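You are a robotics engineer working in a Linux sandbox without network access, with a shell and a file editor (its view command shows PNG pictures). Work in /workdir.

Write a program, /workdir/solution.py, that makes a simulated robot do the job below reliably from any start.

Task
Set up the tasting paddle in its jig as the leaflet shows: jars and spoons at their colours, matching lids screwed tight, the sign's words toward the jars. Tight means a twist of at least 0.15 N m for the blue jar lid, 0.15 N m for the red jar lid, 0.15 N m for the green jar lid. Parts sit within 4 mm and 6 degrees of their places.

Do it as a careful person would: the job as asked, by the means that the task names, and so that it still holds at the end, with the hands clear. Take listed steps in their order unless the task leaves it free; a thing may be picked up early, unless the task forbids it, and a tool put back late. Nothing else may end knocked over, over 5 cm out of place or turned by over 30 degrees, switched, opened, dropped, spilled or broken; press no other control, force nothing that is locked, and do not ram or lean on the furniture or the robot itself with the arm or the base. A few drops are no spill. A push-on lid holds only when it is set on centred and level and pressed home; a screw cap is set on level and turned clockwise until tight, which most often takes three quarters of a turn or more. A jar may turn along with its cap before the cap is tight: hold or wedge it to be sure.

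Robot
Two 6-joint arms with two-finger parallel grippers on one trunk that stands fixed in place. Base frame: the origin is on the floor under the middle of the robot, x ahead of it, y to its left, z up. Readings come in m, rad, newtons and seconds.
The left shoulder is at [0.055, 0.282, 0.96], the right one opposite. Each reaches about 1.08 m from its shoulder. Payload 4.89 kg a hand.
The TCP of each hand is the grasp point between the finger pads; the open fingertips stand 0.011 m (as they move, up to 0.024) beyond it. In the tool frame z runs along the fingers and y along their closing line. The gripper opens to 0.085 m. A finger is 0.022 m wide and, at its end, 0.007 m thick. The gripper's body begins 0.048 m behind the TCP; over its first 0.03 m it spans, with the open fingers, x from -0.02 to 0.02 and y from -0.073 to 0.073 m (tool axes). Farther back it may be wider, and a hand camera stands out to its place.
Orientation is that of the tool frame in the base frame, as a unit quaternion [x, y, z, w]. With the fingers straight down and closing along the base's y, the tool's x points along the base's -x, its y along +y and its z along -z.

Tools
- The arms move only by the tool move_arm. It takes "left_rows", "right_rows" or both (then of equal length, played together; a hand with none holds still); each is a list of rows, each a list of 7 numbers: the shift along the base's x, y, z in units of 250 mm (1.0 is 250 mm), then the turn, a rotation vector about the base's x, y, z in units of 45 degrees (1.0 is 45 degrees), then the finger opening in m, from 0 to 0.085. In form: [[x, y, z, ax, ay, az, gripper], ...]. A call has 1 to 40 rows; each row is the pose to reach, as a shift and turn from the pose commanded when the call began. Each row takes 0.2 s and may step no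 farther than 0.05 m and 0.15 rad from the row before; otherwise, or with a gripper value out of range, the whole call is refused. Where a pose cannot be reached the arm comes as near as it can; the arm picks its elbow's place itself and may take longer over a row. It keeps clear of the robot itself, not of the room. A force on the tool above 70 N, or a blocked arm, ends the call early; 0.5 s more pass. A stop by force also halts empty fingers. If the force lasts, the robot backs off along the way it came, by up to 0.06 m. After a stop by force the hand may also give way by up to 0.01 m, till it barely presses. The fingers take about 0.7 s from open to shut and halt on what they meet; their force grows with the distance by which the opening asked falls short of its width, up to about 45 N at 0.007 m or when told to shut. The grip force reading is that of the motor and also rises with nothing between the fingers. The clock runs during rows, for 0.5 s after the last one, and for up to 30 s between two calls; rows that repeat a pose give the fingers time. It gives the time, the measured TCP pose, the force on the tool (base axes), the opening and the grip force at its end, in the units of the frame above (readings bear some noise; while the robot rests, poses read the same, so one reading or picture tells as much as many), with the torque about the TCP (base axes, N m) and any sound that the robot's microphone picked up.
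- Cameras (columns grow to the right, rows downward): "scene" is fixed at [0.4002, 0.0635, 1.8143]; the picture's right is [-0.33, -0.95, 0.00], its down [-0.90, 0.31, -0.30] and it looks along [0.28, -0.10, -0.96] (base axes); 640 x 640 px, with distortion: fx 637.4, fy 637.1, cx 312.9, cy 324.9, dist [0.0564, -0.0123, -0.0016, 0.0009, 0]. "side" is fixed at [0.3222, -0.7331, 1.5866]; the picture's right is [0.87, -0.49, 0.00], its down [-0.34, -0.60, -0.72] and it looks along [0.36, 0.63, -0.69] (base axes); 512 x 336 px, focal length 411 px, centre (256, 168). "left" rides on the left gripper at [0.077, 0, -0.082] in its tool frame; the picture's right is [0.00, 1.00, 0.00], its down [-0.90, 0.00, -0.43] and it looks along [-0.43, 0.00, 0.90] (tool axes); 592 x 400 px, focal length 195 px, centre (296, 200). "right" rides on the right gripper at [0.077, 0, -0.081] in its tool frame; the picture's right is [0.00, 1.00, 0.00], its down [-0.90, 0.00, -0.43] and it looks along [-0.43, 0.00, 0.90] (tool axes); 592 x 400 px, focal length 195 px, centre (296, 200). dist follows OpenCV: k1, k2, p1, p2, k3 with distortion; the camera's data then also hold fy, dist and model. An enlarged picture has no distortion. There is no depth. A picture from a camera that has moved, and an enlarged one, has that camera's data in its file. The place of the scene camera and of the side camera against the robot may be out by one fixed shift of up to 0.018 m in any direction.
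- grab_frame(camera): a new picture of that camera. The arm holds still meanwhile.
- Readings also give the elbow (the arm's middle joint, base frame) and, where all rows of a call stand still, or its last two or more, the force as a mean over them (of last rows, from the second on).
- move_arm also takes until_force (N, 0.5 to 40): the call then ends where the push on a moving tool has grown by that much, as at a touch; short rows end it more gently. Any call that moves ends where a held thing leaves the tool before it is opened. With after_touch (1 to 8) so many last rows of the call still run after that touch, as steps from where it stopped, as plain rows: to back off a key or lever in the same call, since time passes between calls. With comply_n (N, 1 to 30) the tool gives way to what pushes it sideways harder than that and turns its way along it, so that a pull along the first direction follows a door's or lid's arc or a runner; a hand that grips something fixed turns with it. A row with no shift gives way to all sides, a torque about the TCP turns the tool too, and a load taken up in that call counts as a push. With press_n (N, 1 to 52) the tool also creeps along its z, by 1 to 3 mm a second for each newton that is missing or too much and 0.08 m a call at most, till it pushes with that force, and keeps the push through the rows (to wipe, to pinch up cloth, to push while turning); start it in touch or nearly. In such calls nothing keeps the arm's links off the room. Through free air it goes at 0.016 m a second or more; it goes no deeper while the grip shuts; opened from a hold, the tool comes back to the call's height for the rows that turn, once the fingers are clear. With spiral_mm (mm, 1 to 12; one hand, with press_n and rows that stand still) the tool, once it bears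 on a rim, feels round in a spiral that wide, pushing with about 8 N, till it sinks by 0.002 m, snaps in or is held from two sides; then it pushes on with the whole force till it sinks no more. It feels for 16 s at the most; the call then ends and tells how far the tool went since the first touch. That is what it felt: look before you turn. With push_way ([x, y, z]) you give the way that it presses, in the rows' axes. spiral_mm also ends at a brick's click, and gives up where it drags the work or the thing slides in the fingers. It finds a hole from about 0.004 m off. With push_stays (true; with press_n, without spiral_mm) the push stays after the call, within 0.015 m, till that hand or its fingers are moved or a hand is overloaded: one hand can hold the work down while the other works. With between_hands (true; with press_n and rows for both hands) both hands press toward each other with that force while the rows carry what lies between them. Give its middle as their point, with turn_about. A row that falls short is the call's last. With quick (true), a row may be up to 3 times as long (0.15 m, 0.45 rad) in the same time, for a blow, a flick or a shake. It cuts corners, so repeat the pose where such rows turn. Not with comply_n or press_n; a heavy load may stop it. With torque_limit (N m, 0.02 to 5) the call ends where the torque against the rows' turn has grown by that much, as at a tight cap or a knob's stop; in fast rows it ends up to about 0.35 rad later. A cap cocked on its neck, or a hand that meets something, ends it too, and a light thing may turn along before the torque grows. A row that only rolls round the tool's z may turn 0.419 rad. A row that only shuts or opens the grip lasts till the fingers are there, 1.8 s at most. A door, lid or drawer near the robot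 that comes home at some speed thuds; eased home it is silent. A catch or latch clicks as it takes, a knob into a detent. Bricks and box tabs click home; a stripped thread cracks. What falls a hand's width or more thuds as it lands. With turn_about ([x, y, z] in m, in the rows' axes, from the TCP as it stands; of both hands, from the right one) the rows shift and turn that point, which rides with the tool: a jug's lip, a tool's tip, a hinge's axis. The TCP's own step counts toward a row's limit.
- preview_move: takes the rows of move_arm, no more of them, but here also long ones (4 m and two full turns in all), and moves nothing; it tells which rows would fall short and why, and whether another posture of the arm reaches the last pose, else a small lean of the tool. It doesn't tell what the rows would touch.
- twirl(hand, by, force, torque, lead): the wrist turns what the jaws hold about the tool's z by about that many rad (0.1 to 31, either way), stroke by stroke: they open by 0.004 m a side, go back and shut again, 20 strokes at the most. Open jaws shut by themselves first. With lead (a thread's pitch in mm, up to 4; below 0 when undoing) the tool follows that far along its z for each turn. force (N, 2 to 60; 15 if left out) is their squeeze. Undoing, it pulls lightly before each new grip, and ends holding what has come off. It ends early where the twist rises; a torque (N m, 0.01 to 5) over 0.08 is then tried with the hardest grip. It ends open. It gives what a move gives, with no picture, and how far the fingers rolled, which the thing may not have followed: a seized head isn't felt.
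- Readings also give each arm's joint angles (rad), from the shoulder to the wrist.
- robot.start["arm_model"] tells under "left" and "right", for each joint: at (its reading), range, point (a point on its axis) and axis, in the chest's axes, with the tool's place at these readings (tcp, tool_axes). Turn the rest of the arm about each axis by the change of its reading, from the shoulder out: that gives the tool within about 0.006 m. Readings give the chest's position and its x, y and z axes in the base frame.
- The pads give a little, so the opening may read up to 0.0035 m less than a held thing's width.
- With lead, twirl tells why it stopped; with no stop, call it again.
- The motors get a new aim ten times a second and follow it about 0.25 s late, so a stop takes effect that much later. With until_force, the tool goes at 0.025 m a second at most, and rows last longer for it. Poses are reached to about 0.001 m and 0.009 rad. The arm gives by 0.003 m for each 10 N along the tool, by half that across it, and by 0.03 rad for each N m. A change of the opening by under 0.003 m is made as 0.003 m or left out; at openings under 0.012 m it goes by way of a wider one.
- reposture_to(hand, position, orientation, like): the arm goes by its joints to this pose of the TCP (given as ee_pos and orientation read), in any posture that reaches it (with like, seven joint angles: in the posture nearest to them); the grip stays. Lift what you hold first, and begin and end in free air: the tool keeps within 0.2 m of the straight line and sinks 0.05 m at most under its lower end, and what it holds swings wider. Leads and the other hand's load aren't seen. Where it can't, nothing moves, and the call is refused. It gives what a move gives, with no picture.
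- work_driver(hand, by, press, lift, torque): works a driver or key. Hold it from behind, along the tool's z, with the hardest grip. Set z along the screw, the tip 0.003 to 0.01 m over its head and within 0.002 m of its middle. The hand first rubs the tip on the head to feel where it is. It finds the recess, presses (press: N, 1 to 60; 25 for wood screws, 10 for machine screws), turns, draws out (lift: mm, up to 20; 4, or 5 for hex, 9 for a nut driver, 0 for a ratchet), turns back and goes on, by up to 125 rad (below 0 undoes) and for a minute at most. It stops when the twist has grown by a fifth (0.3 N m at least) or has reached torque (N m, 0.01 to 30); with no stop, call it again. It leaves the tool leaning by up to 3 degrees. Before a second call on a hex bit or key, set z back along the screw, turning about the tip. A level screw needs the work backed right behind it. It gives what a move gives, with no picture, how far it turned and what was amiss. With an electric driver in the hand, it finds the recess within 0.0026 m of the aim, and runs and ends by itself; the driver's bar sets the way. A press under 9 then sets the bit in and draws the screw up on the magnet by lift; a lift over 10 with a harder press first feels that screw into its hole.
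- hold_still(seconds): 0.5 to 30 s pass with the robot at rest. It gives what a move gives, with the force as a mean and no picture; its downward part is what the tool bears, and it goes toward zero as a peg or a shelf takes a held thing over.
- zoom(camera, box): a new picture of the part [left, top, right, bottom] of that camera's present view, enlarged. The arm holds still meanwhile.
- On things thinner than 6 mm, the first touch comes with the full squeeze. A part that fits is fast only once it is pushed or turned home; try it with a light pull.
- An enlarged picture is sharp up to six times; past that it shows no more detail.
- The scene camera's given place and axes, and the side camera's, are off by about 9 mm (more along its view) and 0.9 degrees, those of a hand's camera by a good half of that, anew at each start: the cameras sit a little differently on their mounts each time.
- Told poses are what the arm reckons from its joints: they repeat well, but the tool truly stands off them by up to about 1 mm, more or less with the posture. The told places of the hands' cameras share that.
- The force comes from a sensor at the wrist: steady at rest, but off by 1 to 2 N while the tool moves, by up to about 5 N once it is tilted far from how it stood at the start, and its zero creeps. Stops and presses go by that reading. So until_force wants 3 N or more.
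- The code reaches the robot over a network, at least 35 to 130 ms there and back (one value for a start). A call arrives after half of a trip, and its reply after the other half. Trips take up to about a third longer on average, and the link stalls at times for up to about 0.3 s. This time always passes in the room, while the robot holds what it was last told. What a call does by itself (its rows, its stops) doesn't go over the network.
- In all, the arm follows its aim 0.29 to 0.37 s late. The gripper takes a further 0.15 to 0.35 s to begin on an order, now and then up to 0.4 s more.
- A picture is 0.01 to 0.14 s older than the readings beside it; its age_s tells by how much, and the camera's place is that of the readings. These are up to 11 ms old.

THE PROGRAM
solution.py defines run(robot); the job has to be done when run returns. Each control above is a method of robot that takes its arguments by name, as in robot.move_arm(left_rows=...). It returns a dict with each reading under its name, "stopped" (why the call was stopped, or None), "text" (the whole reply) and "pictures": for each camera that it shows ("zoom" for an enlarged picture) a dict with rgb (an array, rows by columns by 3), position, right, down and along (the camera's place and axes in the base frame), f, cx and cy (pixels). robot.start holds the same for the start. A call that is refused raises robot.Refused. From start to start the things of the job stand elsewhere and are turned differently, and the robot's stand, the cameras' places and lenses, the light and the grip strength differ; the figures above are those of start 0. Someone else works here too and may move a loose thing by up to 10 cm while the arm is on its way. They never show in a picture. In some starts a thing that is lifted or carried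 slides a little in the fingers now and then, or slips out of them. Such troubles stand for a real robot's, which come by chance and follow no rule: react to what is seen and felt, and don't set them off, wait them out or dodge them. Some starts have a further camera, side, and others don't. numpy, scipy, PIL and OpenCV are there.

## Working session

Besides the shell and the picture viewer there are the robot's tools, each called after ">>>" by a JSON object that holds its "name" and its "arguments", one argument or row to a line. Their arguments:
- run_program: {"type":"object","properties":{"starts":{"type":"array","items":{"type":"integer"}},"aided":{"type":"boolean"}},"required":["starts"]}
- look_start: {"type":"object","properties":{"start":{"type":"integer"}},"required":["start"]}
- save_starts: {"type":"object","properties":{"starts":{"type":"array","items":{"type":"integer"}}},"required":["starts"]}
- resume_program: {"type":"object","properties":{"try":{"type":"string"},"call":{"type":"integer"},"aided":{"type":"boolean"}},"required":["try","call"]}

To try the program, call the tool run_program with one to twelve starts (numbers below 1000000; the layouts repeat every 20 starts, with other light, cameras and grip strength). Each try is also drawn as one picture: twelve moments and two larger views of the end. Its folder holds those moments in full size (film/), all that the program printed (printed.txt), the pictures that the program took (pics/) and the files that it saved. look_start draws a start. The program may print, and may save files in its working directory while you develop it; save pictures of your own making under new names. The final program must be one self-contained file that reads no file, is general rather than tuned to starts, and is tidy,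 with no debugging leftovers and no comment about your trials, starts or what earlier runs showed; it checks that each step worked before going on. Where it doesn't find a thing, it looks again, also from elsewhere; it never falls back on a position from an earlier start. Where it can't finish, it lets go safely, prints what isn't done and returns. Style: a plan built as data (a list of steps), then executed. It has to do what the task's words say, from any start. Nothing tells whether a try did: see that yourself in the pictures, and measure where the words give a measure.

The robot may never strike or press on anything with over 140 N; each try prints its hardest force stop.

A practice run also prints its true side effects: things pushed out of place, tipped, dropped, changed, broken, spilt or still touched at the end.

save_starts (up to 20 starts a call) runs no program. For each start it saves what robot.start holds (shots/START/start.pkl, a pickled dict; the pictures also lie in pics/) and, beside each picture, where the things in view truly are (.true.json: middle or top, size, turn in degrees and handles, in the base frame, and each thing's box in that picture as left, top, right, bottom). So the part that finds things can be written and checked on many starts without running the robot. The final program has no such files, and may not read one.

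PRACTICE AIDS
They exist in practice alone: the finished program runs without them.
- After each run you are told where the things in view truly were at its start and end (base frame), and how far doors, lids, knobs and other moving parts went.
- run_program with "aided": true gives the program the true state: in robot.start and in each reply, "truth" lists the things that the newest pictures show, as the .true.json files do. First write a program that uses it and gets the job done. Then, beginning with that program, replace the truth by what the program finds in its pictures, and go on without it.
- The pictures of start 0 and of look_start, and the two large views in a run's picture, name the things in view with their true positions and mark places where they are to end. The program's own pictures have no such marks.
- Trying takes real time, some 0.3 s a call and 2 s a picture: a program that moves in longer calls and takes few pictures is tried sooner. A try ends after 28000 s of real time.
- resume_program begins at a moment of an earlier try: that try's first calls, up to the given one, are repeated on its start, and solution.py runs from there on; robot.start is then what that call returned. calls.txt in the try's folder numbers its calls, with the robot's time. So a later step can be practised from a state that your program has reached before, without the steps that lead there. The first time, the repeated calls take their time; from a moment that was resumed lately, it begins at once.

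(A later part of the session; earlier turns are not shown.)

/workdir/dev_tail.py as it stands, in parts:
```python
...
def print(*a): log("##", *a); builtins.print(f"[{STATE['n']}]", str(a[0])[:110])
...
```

```bash
cd /workdir && ls runs/031_start3018 && cat runs/031_start3018/printed.txt && ls runs/031_start3018/film && sed -n 40,75p runs/031_start3018/calls.txt | cut -c1-200
```

```text
calls.txt
film
film.png
pics
printed.txt
solution.py
blue jar: the left arm was stopped on its way: stopped in row 10 (left hand): the held thing left the tool; the commanded pose is now the measured one
The paddle is set up.
00_0s.png
01_35s.png
02_60s.png
03_113s.png
04_184s.png
05_233s.png
06_332s.png
07_415s.png
08_581s.png
09_798s.png
10_885s.png
11_990s.png
40 66.1 s zoom
41 66.2 s preview_move
42 68.7 s move_arm
43 68.7 s zoom
44 68.8 s preview_move
45 72.1 s move_arm
46 72.1 s zoom
47 72.3 s preview_move
48 76.1 s move_arm
49 76.2 s zoom
50 77.4 s preview_move
51 82.9 s move_arm
52 83.0 s preview_move
53 86.8 s move_arm
54 86.9 s zoom
55 87.0 s preview_move
56 90.9 s move_arm
57 90.9 s zoom
58 113.4 s preview_move
59 117.4 s move_arm
60 117.5 s preview_move
61 121.3 s move_arm
62 121.4 s zoom
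63 121.5 s preview_move
64 125.4 s move_arm
65 125.4 s zoom
66 140.0 s preview_move
67 144.1 s move_arm
68 144.3 s preview_move
69 148.1 s move_arm
70 148.2 s zoom
71 148.3 s preview_move
72 152.2 s move_arm
73 152.2 s zoom
74 155.2 s move_arm
75 155.3 s preview_move
```

View /workdir/runs/031_start3018/film.png

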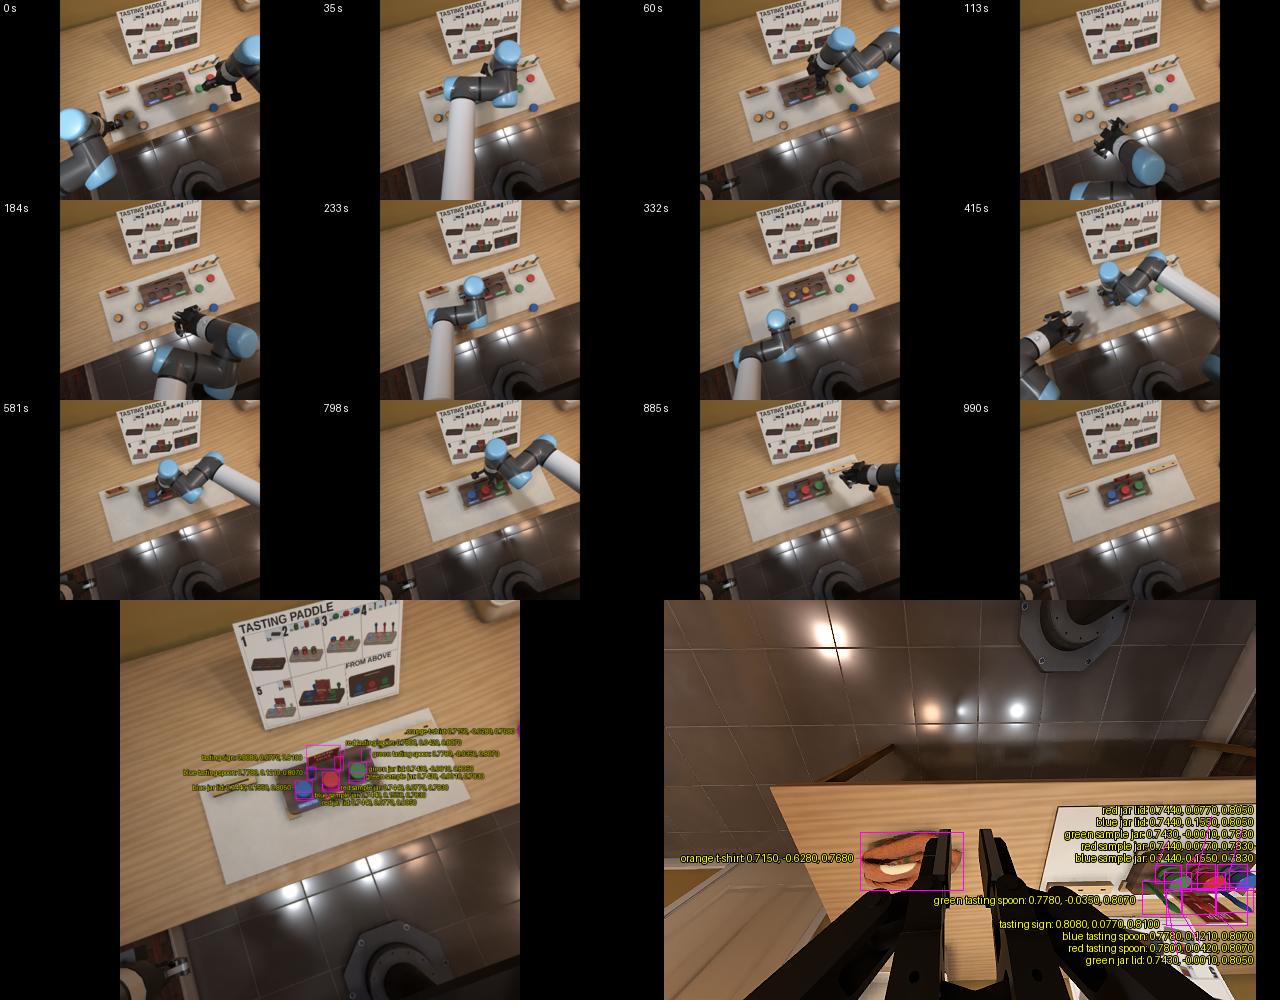

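```bash
cd /workdir && cat > tmp/end031.py <<'EOF'
import numpy as np
# start: (sign at start), blue jar, blue spoon, red jar, red spoon, green jar, green spoon, sign  (xy at the end)
D={
3002:((.883,.385),(.793,.205),(.827,.170),(.793,.127),(.827,.092),(.793,.049),(.827,.014),(.858,.126)),
3007:((.933,.285),(.843,.105),(.876,.070),(.843,.027),(.879,-.008),(.843,-.051),(.879,-.086),(.908,.026)),
3016:((.883,.285),(.793,.105),(.828,.070),(.794,.027),(.826,-.008),(.793,-.051),(.827,-.086),(.858,.026)),
3018:((.833,.335),(.744,.155),(.778,.121),(.744,.077),(.780,.042),(.743,-.001),(.778,-.035),(.808,.077)),
3019:((.783,.385),(.693,.204),(.728,.171),(.693,.127),(.727,.092),(.693,.049),(.726,.015),(.757,.127)),
3008:((.733,.335),(.643,.155),(.678,.121),(.643,.077),(.678,.043),(.643,-.001),(.679,-.035),(.708,.077)),
3001:((.883,.335),(.794,.155),(.827,.120),(.793,.077),(.827,.042),(.793,-.001),(.829,-.035),(.858,.076)),
3003:((.883,.335),(.794,.155),(.828,.120),(.793,.077),(.826,.043),(.793,-.001),(.828,-.035),(.856,.076)),
3006:((.833,.285),(.743,.105),(.777,.071),(.743,.027),(.779,-.008),(.743,-.051),(.777,-.085),(.807,.026)),
3010:((.833,.285),(.744,.105),(.779,.071),(.744,.027),(.778,-.007),(.744,-.051),(.778,-.085),(.808,.027)),
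3014:((.833,.235),(.743,.055),(.779,.020),(.743,-.023),(.777,-.058),(.743,-.101),(.779,-.135),(.807,-.024)),
3017:((.883,.385),(.795,.205),(.828,.171),(.795,.127),(.829,.092),(.794,.049),(.829,.015),(.858,.127)),
}
W=np.array([(-.0162,.078),(.018,.044),(-.0162,0),(.018,-.034),(-.0162,-.078),(.018,-.112),(.048,0)])
for k,v in D.items():
    c=np.array(v[0])-(.073,.26); e=(np.array(v[1:])-c-W)*1000
    print(k,'max off the paddle as it first lay %.1f mm'%np.linalg.norm(e,axis=1).max(),'| common shift',e.mean(0).round(1),'| max after it %.1f'%np.linalg.norm(e-e.mean(0),axis=1).max())
EOF
python tmp/end031.py
python - <<'EOF'
import glob, cv2, numpy as np
tiles=[]
for d in sorted(glob.glob('/workdir/runs/031_start*')):
    p=sorted(glob.glob(d+'/pics/*.png'), key=lambda s:int(s.split('/')[-1].split('_')[0]))
    im=cv2.imread(p[-1]); im=cv2.resize(im,(440,297),interpolation=cv2.INTER_AREA)
    cv2.putText(im,d[-4:],(5,22),0,0.7,(0,255,255),2); tiles.append(im)
cv2.imwrite('/workdir/tmp/ends031.png',np.vstack([np.hstack(tiles[i:i+3]) for i in range(0,12,3)]))
EOF
```

```text
3002 max off the paddle as it first lay 2.2 mm | common shift [-0.8  1.4] | max after it 0.9
3007 max off the paddle as it first lay 2.2 mm | common shift [-0.3  1.4] | max after it 1.7
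3016 max off the paddle as it first lay 2.2 mm | common shift [-0.6  1.4] | max after it 1.4
3018 max off the paddle as it first lay 2.2 mm | common shift [0.2 1.9] | max after it 2.0
3019 max off the paddle as it first lay 2.8 mm | common shift [-0.9  1.7] | max after it 1.1
3008 max off the paddle as it first lay 2.2 mm | common shift [-0.2  2. ] | max after it 1.2
3001 max off the paddle as it first lay 2.2 mm | common shift [-0.3  1.6] | max after it 1.4
3003 max off the paddle as it first lay 2.8 mm | common shift [-0.8  1.7] | max after it 1.4
3006 max off the paddle as it first lay 2.2 mm | common shift [-0.6  1.7] | max after it 1.8
3010 max off the paddle as it first lay 2.2 mm | common shift [0.2 2. ] | max after it 0.8
3014 max off the paddle as it first lay 2.2 mm | common shift [-0.3  1.6] | max after it 1.5
3017 max off the paddle as it first lay 2.3 mm | common shift [0.7 1.9] | max after it 0.9
```

View /workdir/tmp/ends031.png

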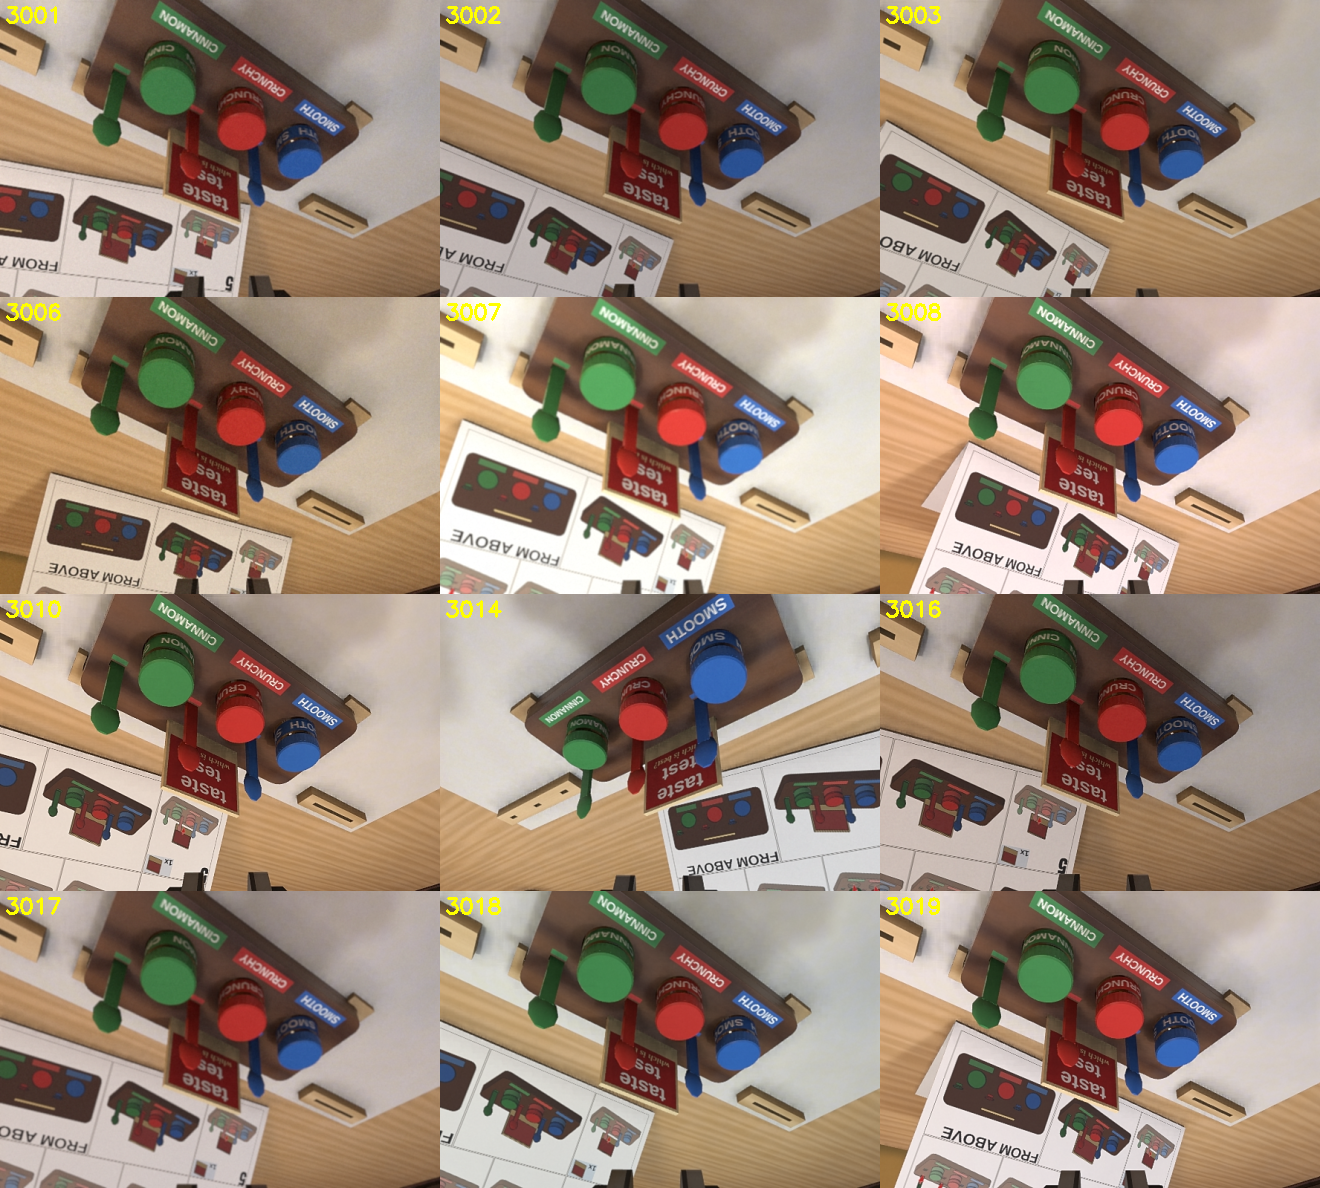

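>>> {"name": "run_program", "arguments": {
  "starts": [4000,4004,4005,4009,4011,4012,4013,4015,4002,4007,4018,4019],
  "aided": false
}}

```text
start 4000: the program ran to its end; ended at 1011 s after 458 calls; force stops 0; side effects: none; picture: runs/032_start4000/film.png
truly, at the start (base frame, m): blue sample jar middle [0.776, 0.119, 0.773], turned -9.0 degrees; blue tasting spoon middle [0.863, -0.395, 0.798], turned -90.0 degrees; red sample jar middle [0.698, 0.276, 0.773], turned 3.0 degrees; red tasting spoon middle [0.863, -0.275, 0.798], turned -90.0 degrees; green sample jar middle [0.605, 0.158, 0.769], turned 115.0 degrees; green tasting spoon middle [0.863, -0.335, 0.798], turned -90.0 degrees; tasting sign middle [0.883, 0.185, 0.8], turned -90.0 degrees; blue jar lid middle [0.626, -0.222, 0.755], turned -86.0 degrees; red jar lid middle [0.667, -0.386, 0.755], turned 18.0 degrees; green jar lid middle [0.745, -0.268, 0.755], turned -4.0 degrees; tasting board middle [0.775, -0.075, 0.752], turned -90.0 degrees; walnut paddle middle [0.81, -0.075, 0.761], turned -90.0 degrees
truly, at the end (base frame, m): blue sample jar middle [0.793, 0.005, 0.783], turned -41.0 degrees; blue tasting spoon middle [0.83, -0.03, 0.807], turned -90.0 degrees; red sample jar middle [0.793, -0.073, 0.783], turned -66.0 degrees; red tasting spoon middle [0.827, -0.108, 0.807], turned -90.0 degrees; green sample jar middle [0.793, -0.151, 0.783], turned 52.0 degrees; green tasting spoon middle [0.83, -0.185, 0.807], turned -90.0 degrees; tasting sign middle [0.857, -0.073, 0.81], turned -90.0 degrees; blue jar lid middle [0.793, 0.005, 0.805], turned -145.0 degrees; red jar lid middle [0.793, -0.073, 0.805], turned -50.0 degrees; green jar lid middle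 [0.793, -0.151, 0.805], turned -22.0 degrees
The paddle is set up.

start 4004: the program ran to its end; ended at 984 s after 457 calls; force stops 0; side effects: none; picture: runs/032_start4004/film.png
truly, at the start (base frame, m): blue sample jar middle [0.61, 0.3, 0.773], turned 129.0 degrees; blue tasting spoon middle [0.763, -0.245, 0.798], turned -90.0 degrees; red sample jar middle [0.693, 0.404, 0.773], turned -122.0 degrees; red tasting spoon middle [0.763, -0.125, 0.798], turned -90.0 degrees; green sample jar middle [0.513, 0.258, 0.77], turned 34.0 degrees; green tasting spoon middle [0.763, -0.185, 0.798], turned -90.0 degrees; tasting sign middle [0.783, 0.335, 0.8], turned -90.0 degrees; blue jar lid middle [0.563, -0.094, 0.755], turned -180.0 degrees; red jar lid middle [0.624, -0.281, 0.755], turned -16.0 degrees; green jar lid middle [0.629, -0.155, 0.755], turned 10.0 degrees; walnut paddle middle [0.71, 0.075, 0.761], turned -90.0 degrees; tasting board middle [0.675, 0.075, 0.752], turned -90.0 degrees
truly, at the end (base frame, m): blue sample jar middle [0.693, 0.155, 0.783], turned 73.0 degrees; blue tasting spoon middle [0.727, 0.121, 0.807], turned -90.0 degrees; red sample jar middle [0.693, 0.077, 0.783], turned 170.0 degrees; red tasting spoon middle [0.727, 0.043, 0.807], turned -90.0 degrees; green sample jar middle [0.693, -0.001, 0.783], turned -31.0 degrees; green tasting spoon middle [0.73, -0.036, 0.807], turned -90.0 degrees; tasting sign middle [0.757, 0.077, 0.81], turned -90.0 degrees; blue jar lid middle [0.693, 0.155, 0.805], turned 124.0 degrees; red jar lid middle [0.693, 0.077, 0.805], turned -85.0 degrees; green jar lid middle [0.693, -0.001, 0.805], turned -54.0 degrees; orange t-shirt middle [0.665, -0.628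, 0.768], its own corners (two of the hem, then the upper outer ends) [[0.667, -0.584, 0.742], [0.655, -0.654, 0.741], [0.731, -0.605, 0.751], [0.695, -0.554, 0.741]], the middle of its top edge [0.699, -0.572, 0.754], 19% lying open
The paddle is set up.

start 4005: the program ran to its end; ended at 1252 s after 598 calls; force stops 0; side effects: none; picture: runs/032_start4005/film.png
truly, at the start (base frame, m): blue sample jar middle [0.653, 0.257, 0.773], turned -56.0 degrees; blue tasting spoon middle [0.763, -0.245, 0.798], turned -90.0 degrees; red sample jar middle [0.741, 0.456, 0.769], turned 13.0 degrees; red tasting spoon middle [0.763, -0.125, 0.798], turned -90.0 degrees; green sample jar middle [0.559, 0.307, 0.773], turned 138.0 degrees; green tasting spoon middle [0.763, -0.185, 0.798], turned -90.0 degrees; tasting sign middle [0.783, 0.335, 0.8], turned -90.0 degrees; blue jar lid middle [0.578, -0.107, 0.755], turned 29.0 degrees; red jar lid middle [0.598, -0.322, 0.747], turned -176.0 degrees; green jar lid middle [0.67, -0.135, 0.755], turned -90.0 degrees; walnut paddle middle [0.71, 0.075, 0.761], turned -90.0 degrees; tasting board middle [0.675, 0.075, 0.752], turned -90.0 degrees
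truly, at the end (base frame, m): blue sample jar middle [0.693, 0.154, 0.783], turned -106.0 degrees; blue tasting spoon middle [0.727, 0.12, 0.807], turned -90.0 degrees; red sample jar middle [0.906, 0.204, 0.762], turned 177.0 degrees; red tasting spoon middle [0.729, 0.042, 0.807], turned -90.0 degrees; green sample jar middle [0.692, -0.002, 0.783], turned 85.0 degrees; green tasting spoon middle [0.725, -0.036, 0.807], turned -90.0 degrees; tasting sign middle [0.757, 0.076, 0.81], turned -90.0 degrees; blue jar lid middle [0.693, 0.154, 0.805], turned -21.0 degrees; red jar lid middle [0.598, -0.322, 0.747], turned -176.0 degrees; green jar lid middle [0.692, -0.002, 0.805], turned -143.0 degrees; orange t-shirt middle [0.665, -0.628, 0.768], its own corners (two of the hem, then the upper outer ends) [[0.667, -0.584, 0.742], [0.655, -0.654, 0.741], [0.731, -0.605, 0.751], [0.695, -0.554, 0.741]], the middle of its top edge [0.699, -0.572, 0.754], 19% lying open
blue jar: it was moved
red jar: the left arm was stopped on its way: stopped in row 22 (left hand): the held thing left the tool; the commanded pose is now the measured one
red jar: it was not found
red jar: it was not found
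Not done: red jar (it was not found).
Not done: red lid (it needs the step 'red jar').

start 4009: the program ran to its end; ended at 961 s after 455 calls; force stops 0; side effects: none; picture: runs/032_start4009/film.png
truly, at the start (base frame, m): blue sample jar middle [0.619, 0.197, 0.773], turned 1.0 degrees; blue tasting spoon middle [0.763, -0.345, 0.798], turned -90.0 degrees; red sample jar middle [0.64, 0.321, 0.773], turned 66.0 degrees; red tasting spoon middle [0.763, -0.225, 0.798], turned -90.0 degrees; green sample jar middle [0.535, 0.185, 0.773], turned -23.0 degrees; green tasting spoon middle [0.763, -0.285, 0.798], turned -90.0 degrees; tasting sign middle [0.783, 0.235, 0.8], turned -90.0 degrees; blue jar lid middle [0.53, -0.254, 0.755], turned -113.0 degrees; red jar lid middle [0.595, -0.413, 0.747], turned 127.0 degrees; green jar lid middle [0.677, -0.209, 0.755], turned 97.0 degrees; walnut paddle middle [0.71, -0.025, 0.761], turned -90.0 degrees; tasting board middle [0.675, -0.025, 0.752], turned -90.0 degrees; tasting leaflet middle [1.004, -0.105, 0.873], turned -97.0 degrees
truly, at the end (base frame, m): blue sample jar middle [0.693, 0.055, 0.783], turned -62.0 degrees; blue tasting spoon middle [0.73, 0.02, 0.807], turned -90.0 degrees; red sample jar middle [0.693, -0.024, 0.783], turned 19.0 degrees; red tasting spoon middle [0.73, -0.058, 0.807], turned -90.0 degrees; green sample jar middle [0.693, -0.101, 0.783], turned -85.0 degrees; green tasting spoon middle [0.729, -0.136, 0.807], turned -90.0 degrees; tasting sign middle [0.756, -0.024, 0.81], turned -90.0 degrees; blue jar lid middle [0.693, 0.055, 0.805], turned -175.0 degrees; red jar lid middle [0.693, -0.024, 0.805], turned 154.0 degrees; green jar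 lid middle [0.693, -0.101, 0.805], turned 95.0 degrees; orange t-shirt middle [0.665, -0.728, 0.768], its own corners (two of the hem, then the upper outer ends) [[0.667, -0.684, 0.742], [0.655, -0.754, 0.741], [0.731, -0.705, 0.751], [0.695, -0.654, 0.741]], the middle of its top edge [0.699, -0.672, 0.754], 19% lying open
The paddle is set up.

start 4011: the program ran to its end; ended at 984 s after 465 calls; force stops 0; side effects: none; picture: runs/032_start4011/film.png
truly, at the start (base frame, m): blue sample jar middle [0.683, 0.154, 0.773], turned -10.0 degrees; blue tasting spoon middle [0.813, -0.345, 0.798], turned -90.0 degrees; red sample jar middle [0.722, 0.354, 0.769], turned -106.0 degrees; red tasting spoon middle [0.813, -0.225, 0.798], turned -90.0 degrees; green sample jar middle [0.613, 0.142, 0.773], turned -54.0 degrees; green tasting spoon middle [0.813, -0.285, 0.798], turned -90.0 degrees; tasting sign middle [0.833, 0.235, 0.8], turned -90.0 degrees; blue jar lid middle [0.616, -0.145, 0.755], turned 129.0 degrees; red jar lid middle [0.67, -0.359, 0.755], turned -41.0 degrees; green jar lid middle [0.684, -0.244, 0.755], turned -170.0 degrees
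truly, at the end (base frame, m): blue sample jar middle [0.743, 0.055, 0.783], turned -59.0 degrees; blue tasting spoon middle [0.78, 0.02, 0.807], turned -90.0 degrees; red sample jar middle [0.743, -0.023, 0.783], turned -173.0 degrees; red tasting spoon middle [0.779, -0.058, 0.807], turned -90.0 degrees; green sample jar middle [0.743, -0.101, 0.783], turned -115.0 degrees; green tasting spoon middle [0.777, -0.136, 0.807], turned -89.0 degrees; tasting sign middle [0.805, -0.023, 0.81], turned -90.0 degrees; blue jar lid middle [0.743, 0.055, 0.805], turned 65.0 degrees; red jar lid middle [0.743, -0.023, 0.805], turned -110.0 degrees; green jar lid middle [0.743, -0.101, 0.805], turned 125.0 degrees; orange t-shirt middle [0.715, -0.728, 0.768], its own corners (two of the hem, then the upper outer ends) [[0.717, -0.684, 0.742], [0.705, -0.754, 0.741], [0.781, -0.705, 0.751], [0.745, -0.654, 0.741]], the middle of its top edge [0.749, -0.672, 0.754], 19% lying open
green lid: it was moved
The paddle is set up.

start 4012: the program ran to its end; ended at 950 s after 458 calls; force stops 0; side effects: none; picture: runs/032_start4012/film.png
truly, at the start (base frame, m): blue sample jar middle [0.705, 0.335, 0.773], turned -90.0 degrees; blue tasting spoon middle [0.813, -0.195, 0.798], turned -90.0 degrees; red sample jar middle [0.68, 0.456, 0.773], turned 114.0 degrees; red tasting spoon middle [0.813, -0.075, 0.798], turned -90.0 degrees; green sample jar middle [0.556, 0.351, 0.769], turned -132.0 degrees; green tasting spoon middle [0.813, -0.135, 0.798], turned -90.0 degrees; tasting sign middle [0.833, 0.385, 0.8], turned -90.0 degrees; blue jar lid middle [0.619, -0.039, 0.755], turned 149.0 degrees; red jar lid middle [0.732, -0.188, 0.755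], turned 5.0 degrees; green jar lid middle [0.696, -0.086, 0.755], turned -91.0 degrees; tasting board middle [0.725, 0.125, 0.752], turned -90.0 degrees; walnut paddle middle [0.76, 0.125, 0.761], turned -90.0 degrees
truly, at the end (base frame, m): blue sample jar middle [0.743, 0.205, 0.783], turned -149.0 degrees; blue tasting spoon middle [0.777, 0.17, 0.807], turned -90.0 degrees; red sample jar middle [0.743, 0.127, 0.783], turned 61.0 degrees; red tasting spoon middle [0.779, 0.092, 0.807], turned -90.0 degrees; green sample jar middle [0.743, 0.049, 0.783], turned 173.0 degrees; green tasting spoon middle [0.777, 0.014, 0.807], turned -90.0 degrees; tasting sign middle [0.807, 0.126, 0.81], turned -90.0 degrees; blue jar lid middle [0.743, 0.205, 0.805], turned 92.0 degrees; red jar lid middle [0.743, 0.127, 0.805], turned -55.0 degrees; green jar lid middle [0.743, 0.049, 0.805], turned -146.0 degrees; orange t-shirt middle [0.715, -0.578, 0.768], its own corners (two of the hem, then the upper outer ends) [[0.717, -0.534, 0.742], [0.705, -0.604, 0.741], [0.781, -0.555, 0.751], [0.745, -0.504, 0.741]], the middle of its top edge [0.749, -0.522, 0.754], 19% lying open
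The paddle is set up.

start 4013: the program ran to its end; ended at 1061 s after 505 calls; force stops 0; side effects: none; picture: runs/032_start4013/film.png
truly, at the start (base frame, m): blue sample jar middle [0.645, 0.366, 0.773], turned 22.0 degrees; blue tasting spoon middle [0.763, -0.195, 0.798], turned -90.0 degrees; red sample jar middle [0.631, 0.438, 0.773], turned -107.0 degrees; red tasting spoon middle [0.763, -0.075, 0.798], turned -90.0 degrees; green sample jar middle [0.564, 0.29, 0.773], turned 178.0 degrees; green tasting spoon middle [0.763, -0.135, 0.798], turned -90.0 degrees; tasting sign middle [0.783, 0.385, 0.8], turned -90.0 degrees; blue jar lid middle [0.528, -0.114, 0.755], turned 31.0 degrees; red jar lid middle [0.671, -0.25, 0.752], turned 76.0 degrees; green jar lid middle [0.655, -0.049, 0.755], turned -170.0 degrees; walnut paddle middle [0.71, 0.125, 0.761], turned -90.0 degrees; tasting board middle [0.675, 0.125, 0.752], turned -90.0 degrees
truly, at the end (base frame, m): blue sample jar middle [0.693, 0.205, 0.783], turned -33.0 degrees; blue tasting spoon middle [0.728, 0.17, 0.807], turned -90.0 degrees; red sample jar middle [0.693, 0.127, 0.783], turned -154.0 degrees; red tasting spoon middle [0.727, 0.092, 0.807], turned -90.0 degrees; green sample jar middle [0.693, 0.049, 0.783], turned 128.0 degrees; green tasting spoon middle [0.729, 0.015, 0.807], turned -90.0 degrees; tasting sign middle [0.757, 0.126, 0.81], turned -90.0 degrees; blue jar lid middle [0.693, 0.205, 0.805], turned -25.0 degrees; red jar lid middle [0.693, 0.127, 0.805], turned 34.0 degrees; green jar lid middle [0.693, 0.049, 0.805], turned -146.0 degrees; orange t-shirt middle [0.665, -0.578, 0.768], its own corners (two of the hem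, then the upper outer ends) [[0.667, -0.534, 0.742], [0.655, -0.604, 0.741], [0.731, -0.555, 0.751], [0.695, -0.504, 0.741]], the middle of its top edge [0.699, -0.522, 0.754], 19% lying open
red jar: it slipped out of the fingers
red lid: it was moved
The paddle is set up.

start 4015: the program ran to its end; ended at 1008 s after 470 calls; force stops 0; side effects: none; picture: runs/032_start4015/film.png
truly, at the start (base frame, m): blue sample jar middle [0.635, 0.263, 0.773], turned -100.0 degrees; blue tasting spoon middle [0.713, -0.245, 0.798], turned -90.0 degrees; red sample jar middle [0.604, 0.401, 0.773], turned -80.0 degrees; red tasting spoon middle [0.713, -0.125, 0.798], turned -90.0 degrees; green sample jar middle [0.447, 0.258, 0.765], turned 9.0 degrees; green tasting spoon middle [0.713, -0.185, 0.798], turned -90.0 degrees; tasting sign middle [0.733, 0.335, 0.8], turned -90.0 degrees; blue jar lid middle [0.471, -0.088, 0.754], turned 102.0 degrees; red jar lid middle [0.545, -0.271, 0.755], turned 127.0 degrees; green jar lid middle [0.595, -0.138, 0.755], turned 88.0 degrees; walnut paddle middle [0.66, 0.075, 0.761], turned -90.0 degrees; tasting board middle [0.625, 0.075, 0.752], turned -90.0 degrees; tasting leaflet middle [0.934, 0.084, 0.873], turned -94.0 degrees
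truly, at the end (base frame, m): blue sample jar middle [0.643, 0.155, 0.783], turned -170.0 degrees; blue tasting spoon middle [0.677, 0.12, 0.807], turned -90.0 degrees; red sample jar middle [0.643, 0.077, 0.783], turned -138.0 degrees; red tasting spoon middle [0.679, 0.042, 0.807], turned -90.0 degrees; green sample jar middle [0.643, -0.001, 0.783], turned -44.0 degrees; green tasting spoon middle [0.679, -0.036, 0.807], turned -90.0 degrees; tasting sign middle [0.707, 0.076, 0.81], turned -90.0 degrees; blue jar lid middle [0.643, 0.155, 0.805], turned 10.0 degrees; red jar lid middle [0.643, 0.077, 0.805], turned 68.0 degrees; green jar lid middle [0.643, -0.001, 0.805], turned 35.0 degrees; orange t-shirt middle [0.615, -0.628, 0.768], its own corners (two of the hem, then the upper outer ends) [[0.617, -0.584, 0.742], [0.605, -0.654, 0.741], [0.681, -0.605, 0.751], [0.645, -0.554, 0.741]], the middle of its top edge [0.649, -0.572, 0.754], 19% lying open
The paddle is set up.

start 4002: the program ran to its end; ended at 1065 s after 481 calls; force stops 0; side effects: none; picture: runs/032_start4002/film.png
truly, at the start (base frame, m): blue sample jar middle [0.723, 0.343, 0.773], turned -42.0 degrees; blue tasting spoon middle [0.863, -0.195, 0.798], turned -90.0 degrees; red sample jar middle [0.847, 0.407, 0.773], turned -178.0 degrees; red tasting spoon middle [0.863, -0.075, 0.798], turned -90.0 degrees; green sample jar middle [0.586, 0.368, 0.762], turned 88.0 degrees; green tasting spoon middle [0.863, -0.135, 0.798], turned -90.0 degrees; tasting sign middle [0.883, 0.385, 0.8], turned -90.0 degrees; blue jar lid middle [0.685, 0.002, 0.755], turned 178.0 degrees; red jar lid middle [0.791, -0.192, 0.755], turned -43.0 degrees; green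 jar lid middle [0.703, -0.079, 0.755], turned -2.0 degrees; tasting board middle [0.775, 0.125, 0.752], turned -90.0 degrees; walnut paddle middle [0.81, 0.125, 0.761], turned -90.0 degrees
truly, at the end (base frame, m): blue sample jar middle [0.794, 0.205, 0.783], turned -111.0 degrees; blue tasting spoon middle [0.827, 0.17, 0.807], turned -90.0 degrees; red sample jar middle [0.793, 0.127, 0.783], turned 115.0 degrees; red tasting spoon middle [0.829, 0.092, 0.807], turned -90.0 degrees; green sample jar middle [0.793, 0.048, 0.783], turned 96.0 degrees; green tasting spoon middle [0.827, 0.014, 0.807], turned -90.0 degrees; tasting sign middle [0.859, 0.126, 0.81], turned -90.0 degrees; blue jar lid middle [0.794, 0.205, 0.805], turned 103.0 degrees; red jar lid middle [0.793, 0.127, 0.805], turned -113.0 degrees; green jar lid middle [0.793, 0.048, 0.805], turned -61.0 degrees; orange t-shirt middle [0.765, -0.578, 0.768], its own corners (two of the hem, then the upper outer ends) [[0.767, -0.534, 0.742], [0.755, -0.604, 0.741], [0.831, -0.555, 0.751], [0.795, -0.504, 0.741]], the middle of its top edge [0.799, -0.522, 0.754], 19% lying open
The paddle is set up.

start 4007: the program ran to its end; ended at 1022 s after 468 calls; force stops 0; side effects: none; picture: runs/032_start4007/film.png
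truly, at the start (base frame, m): blue sample jar middle [0.792, 0.261, 0.773], turned -174.0 degrees; blue tasting spoon middle [0.913, -0.295, 0.798], turned -90.0 degrees; red sample jar middle [0.79, 0.406, 0.769], turned 4.0 degrees; red tasting spoon middle [0.913, -0.175, 0.798], turned -90.0 degrees; green sample jar middle [0.7, 0.249, 0.773], turned 0.0 degrees; green tasting spoon middle [0.913, -0.235, 0.798], turned -90.0 degrees; tasting sign middle [0.933, 0.285, 0.8], turned -90.0 degrees; blue jar lid middle [0.673, -0.194, 0.755], turned 0.0 degrees; red jar lid middle [0.837, -0.318, 0.755], turned -155.0 degrees; green jar lid middle [0.835, -0.201, 0.755], turned -143.0 degrees; tasting board middle [0.825, 0.025, 0.752], turned -90.0 degrees
truly, at the end (base frame, m): blue sample jar middle [0.844, 0.105, 0.783], turned 119.0 degrees; blue tasting spoon middle [0.878, 0.07, 0.807], turned -90.0 degrees; red sample jar middle [0.844, 0.027, 0.783], turned -65.0 degrees; red tasting spoon middle [0.876, -0.008, 0.807], turned -90.0 degrees; green sample jar middle [0.843, -0.051, 0.783], turned -79.0 degrees; green tasting spoon middle [0.878, -0.086, 0.807], turned -90.0 degrees; tasting sign middle [0.908, 0.026, 0.81], turned -90.0 degrees; blue jar lid middle [0.844, 0.105, 0.805], turned -69.0 degrees; red jar lid middle [0.844, 0.027, 0.805], turned 135.0 degrees; green jar lid middle [0.843, -0.051, 0.805], turned 153.0 degrees
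The paddle is set up.

start 4018: the program ran to its end; ended at 953 s after 451 calls; force stops 0; side effects: none; picture: runs/032_start4018/film.png
truly, at the start (base frame, m): blue sample jar middle [0.683, 0.303, 0.773], turned 2.0 degrees; blue tasting spoon middle [0.813, -0.245, 0.798], turned -90.0 degrees; red sample jar middle [0.687, 0.367, 0.773], turned 21.0 degrees; red tasting spoon middle [0.813, -0.125, 0.798], turned -90.0 degrees; green sample jar middle [0.604, 0.251, 0.773], turned -172.0 degrees; green tasting spoon middle [0.813, -0.185, 0.798], turned -90.0 degrees; tasting sign middle [0.833, 0.335, 0.8], turned -90.0 degrees; blue jar lid middle [0.571, -0.15, 0.754], turned 4.0 degrees; red jar lid middle [0.737, -0.2, 0.755], turned 14.0 degrees; green jar lid middle [0.701, -0.117, 0.755], turned -4.0 degrees; tasting board middle [0.725, 0.075, 0.752], turned -90.0 degrees; walnut paddle middle [0.76, 0.075, 0.761], turned -90.0 degrees
truly, at the end (base frame, m): blue sample jar middle [0.743, 0.155, 0.783], turned -9.0 degrees; blue tasting spoon middle [0.777, 0.12, 0.807], turned -90.0 degrees; red sample jar middle [0.743, 0.077, 0.783], turned -46.0 degrees; red tasting spoon middle [0.777, 0.043, 0.807], turned -89.0 degrees; green sample jar middle [0.743, -0.001, 0.783], turned 125.0 degrees; green tasting spoon middle [0.775, -0.036, 0.807], turned -90.0 degrees; tasting sign middle [0.808, 0.077, 0.81], turned -90.0 degrees; blue jar lid middle [0.743, 0.155, 0.805], turned -55.0 degrees; red jar lid middle [0.743, 0.077, 0.805], turned -54.0 degrees; green jar lid middle [0.743, -0.001, 0.805], turned -22.0 degrees; orange t-shirt middle [0.715, -0.628, 0.768], its own corners (two of the hem, then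 the upper outer ends) [[0.717, -0.584, 0.742], [0.705, -0.654, 0.741], [0.781, -0.605, 0.751], [0.745, -0.554, 0.741]], the middle of its top edge [0.749, -0.572, 0.754], 19% lying open
The paddle is set up.

start 4019: the program ran to its end; ended at 993 s after 472 calls; force stops 0; side effects: none; picture: runs/032_start4019/film.png
truly, at the start (base frame, m): blue sample jar middle [0.587, 0.298, 0.773], turned -21.0 degrees; blue tasting spoon middle [0.763, -0.195, 0.798], turned -90.0 degrees; red sample jar middle [0.652, 0.495, 0.771], turned -124.0 degrees; red tasting spoon middle [0.763, -0.075, 0.798], turned -90.0 degrees; green sample jar middle [0.501, 0.361, 0.765], turned 159.0 degrees; green tasting spoon middle [0.763, -0.135, 0.798], turned -90.0 degrees; tasting sign middle [0.783, 0.385, 0.8], turned -90.0 degrees; blue jar lid middle [0.523, -0.047, 0.755], turned -126.0 degrees; red jar lid middle [0.655, -0.175, 0.755], turned -90.0 degrees; green jar lid middle [0.66, -0.069, 0.755], turned 163.0 degrees; tasting board middle [0.675, 0.125, 0.752], turned -90.0 degrees; walnut paddle middle [0.71, 0.125, 0.761], turned -90.0 degrees
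truly, at the end (base frame, m): blue sample jar middle [0.693, 0.205, 0.783], turned -89.0 degrees; blue tasting spoon middle [0.728, 0.17, 0.807], turned -89.0 degrees; red sample jar middle [0.693, 0.127, 0.783], turned 136.0 degrees; red tasting spoon middle [0.728, 0.093, 0.807], turned -90.0 degrees; green sample jar middle [0.693, 0.049, 0.783], turned 99.0 degrees; green tasting spoon middle [0.729, 0.014, 0.807], turned -90.0 degrees; tasting sign middle [0.758, 0.126, 0.81], turned -90.0 degrees; blue jar lid middle [0.693, 0.205, 0.805], turned 169.0 degrees; red jar lid middle [0.693, 0.127, 0.805], turned -146.0 degrees; green jar lid middle [0.693, 0.049, 0.805], turned 149.0 degrees; orange t-shirt middle [0.665, -0.578, 0.768], its own corners (two of the hem, then the upper outer ends) [[0.667, -0.534, 0.742], [0.655, -0.604, 0.741], [0.731, -0.555, 0.751], [0.695, -0.504, 0.741]], the middle of its top edge [0.699, -0.522, 0.754], 19% lying open
The paddle is set up.
```

View /workdir/runs/032_start4005/film.png

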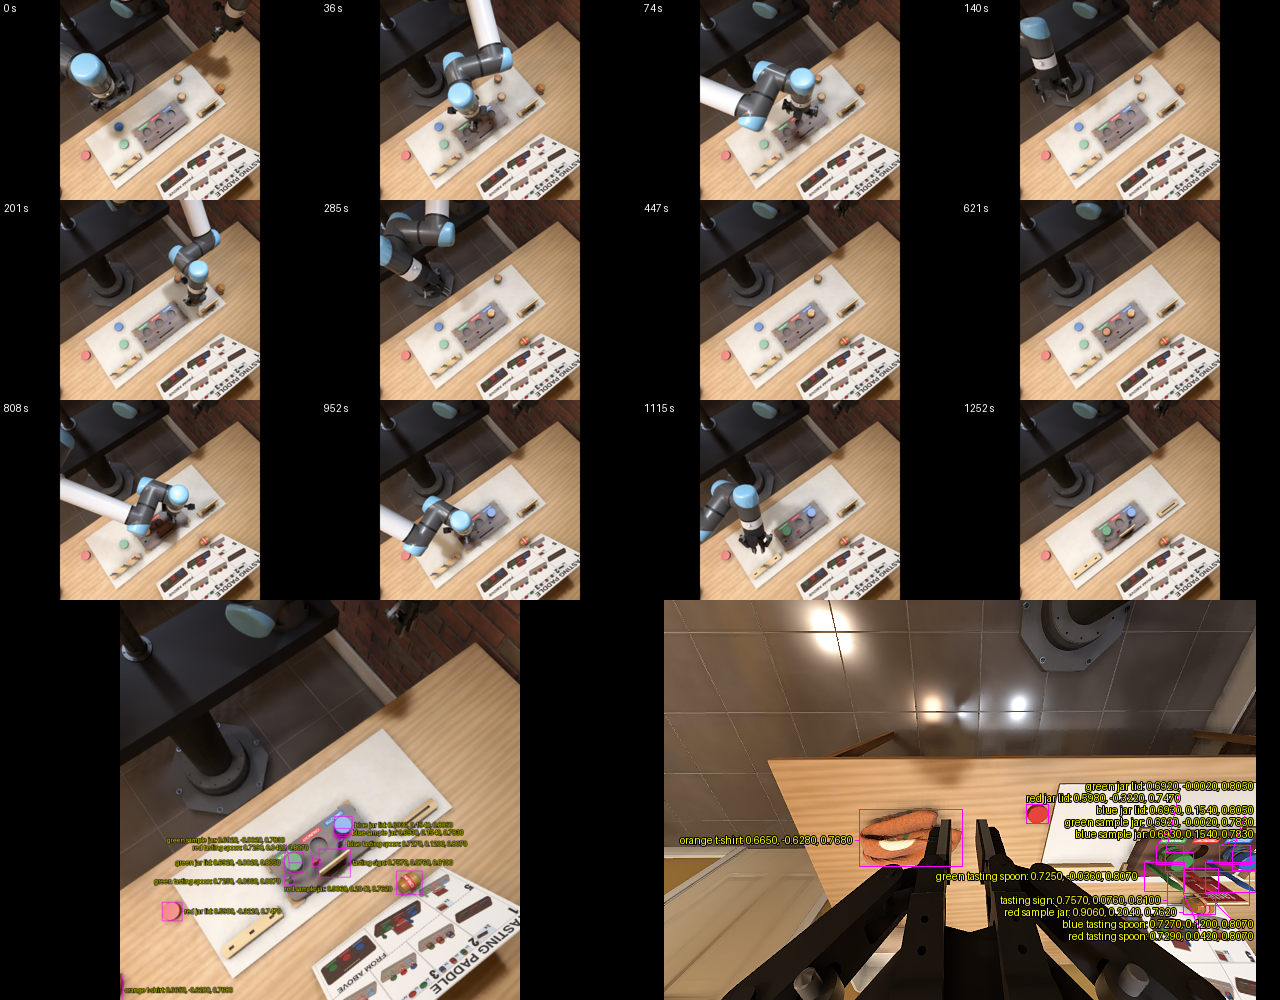

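```bash
cd /workdir; ls runs/032_start4005/pics | grep png | tr '\n' ' '; ls runs/032_start4005/film
```

```text
000_left.png 000_right.png 000_scene.png 000_side.png 006_scene.png 010_zoom.png 013_zoom.png 017_zoom.png 021_zoom.png 024_zoom.png 028_zoom.png 031_zoom.png 039_zoom.png 042_zoom.png 046_zoom.png 050_zoom.png 053_zoom.png 057_zoom.png 060_zoom.png 067_zoom.png 071_zoom.png 078_zoom.png 081_zoom.png 088_zoom.png 091_zoom.png 096_zoom.png 099_zoom.png 103_zoom.png 107_zoom.png 110_zoom.png 114_zoom.png 123_zoom.png 124_zoom.png 135_zoom.png 138_zoom.png 142_zoom.png 145_zoom.png 149_zoom.png 162_zoom.png 165_zoom.png 169_zoom.png 172_zoom.png 176_zoom.png 179_zoom.png 185_zoom.png 188_zoom.png 194_zoom.png 197_zoom.png 202_zoom.png 206_zoom.png 211_zoom.png 214_zoom.png 218_zoom.png 221_zoom.png 227_zoom.png 230_zoom.png 235_zoom.png 238_zoom.png 244_zoom.png 247_zoom.png 253_zoom.png 256_zoom.png 262_zoom.png 265_zoom.png 271_zoom.png 274_zoom.png 278_zoom.png 287_zoom.png 288_zoom.png 298_zoom.png 301_zoom.png 305_zoom.png 308_zoom.png 311_zoom.png 314_zoom.png 317_zoom.png 321_zoom.png 326_zoom.png 329_zoom.png 334_zoom.png 338_zoom.png 343_zoom.png 346_zoom.png 351_zoom.png 354_zoom.png 358_zoom.png 361_zoom.png 366_zoom.png 369_zoom.png 375_zoom.png 378_zoom.png 383_zoom.png 386_zoom.png 391_zoom.png 395_zoom.png 400_zoom.png 403_zoom.png 406_zoom.png 409_zoom.png 414_zoom.png 422_zoom.png 423_zoom.png 451_zoom.png 454_zoom.png 457_zoom.png 460_zoom.png 464_zoom.png 473_zoom.png 474_zoom.png 501_zoom.png 504_zoom.png 507_zoom.png 510_zoom.png 514_zoom.png 523_zoom.png 524_zoom.png 533_zoom.png 536_zoom.png 539_zoom.png 542_zoom.png 547_zoom.png 555_zoom.png 556_zoom.png 565_zoom.png 568_zoom.png 571_zoom.png 574_zoom.png 579_zoom.png 587_zoom.png 588_zoom.png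 597_zoom.png 600_zoom.png 606_zoom.png 609_zoom.png 613_zoom.png 629_zoom.png 630_zoom.png 632_zoom.png 633_zoom.png 642_zoom.png 645_zoom.png 649_zoom.png 652_zoom.png 00_0s.png
01_36s.png
02_74s.png
03_140s.png
04_201s.png
05_285s.png
06_447s.png
07_621s.png
08_808s.png
09_952s.png
10_1115s.png
11_1252s.png
```

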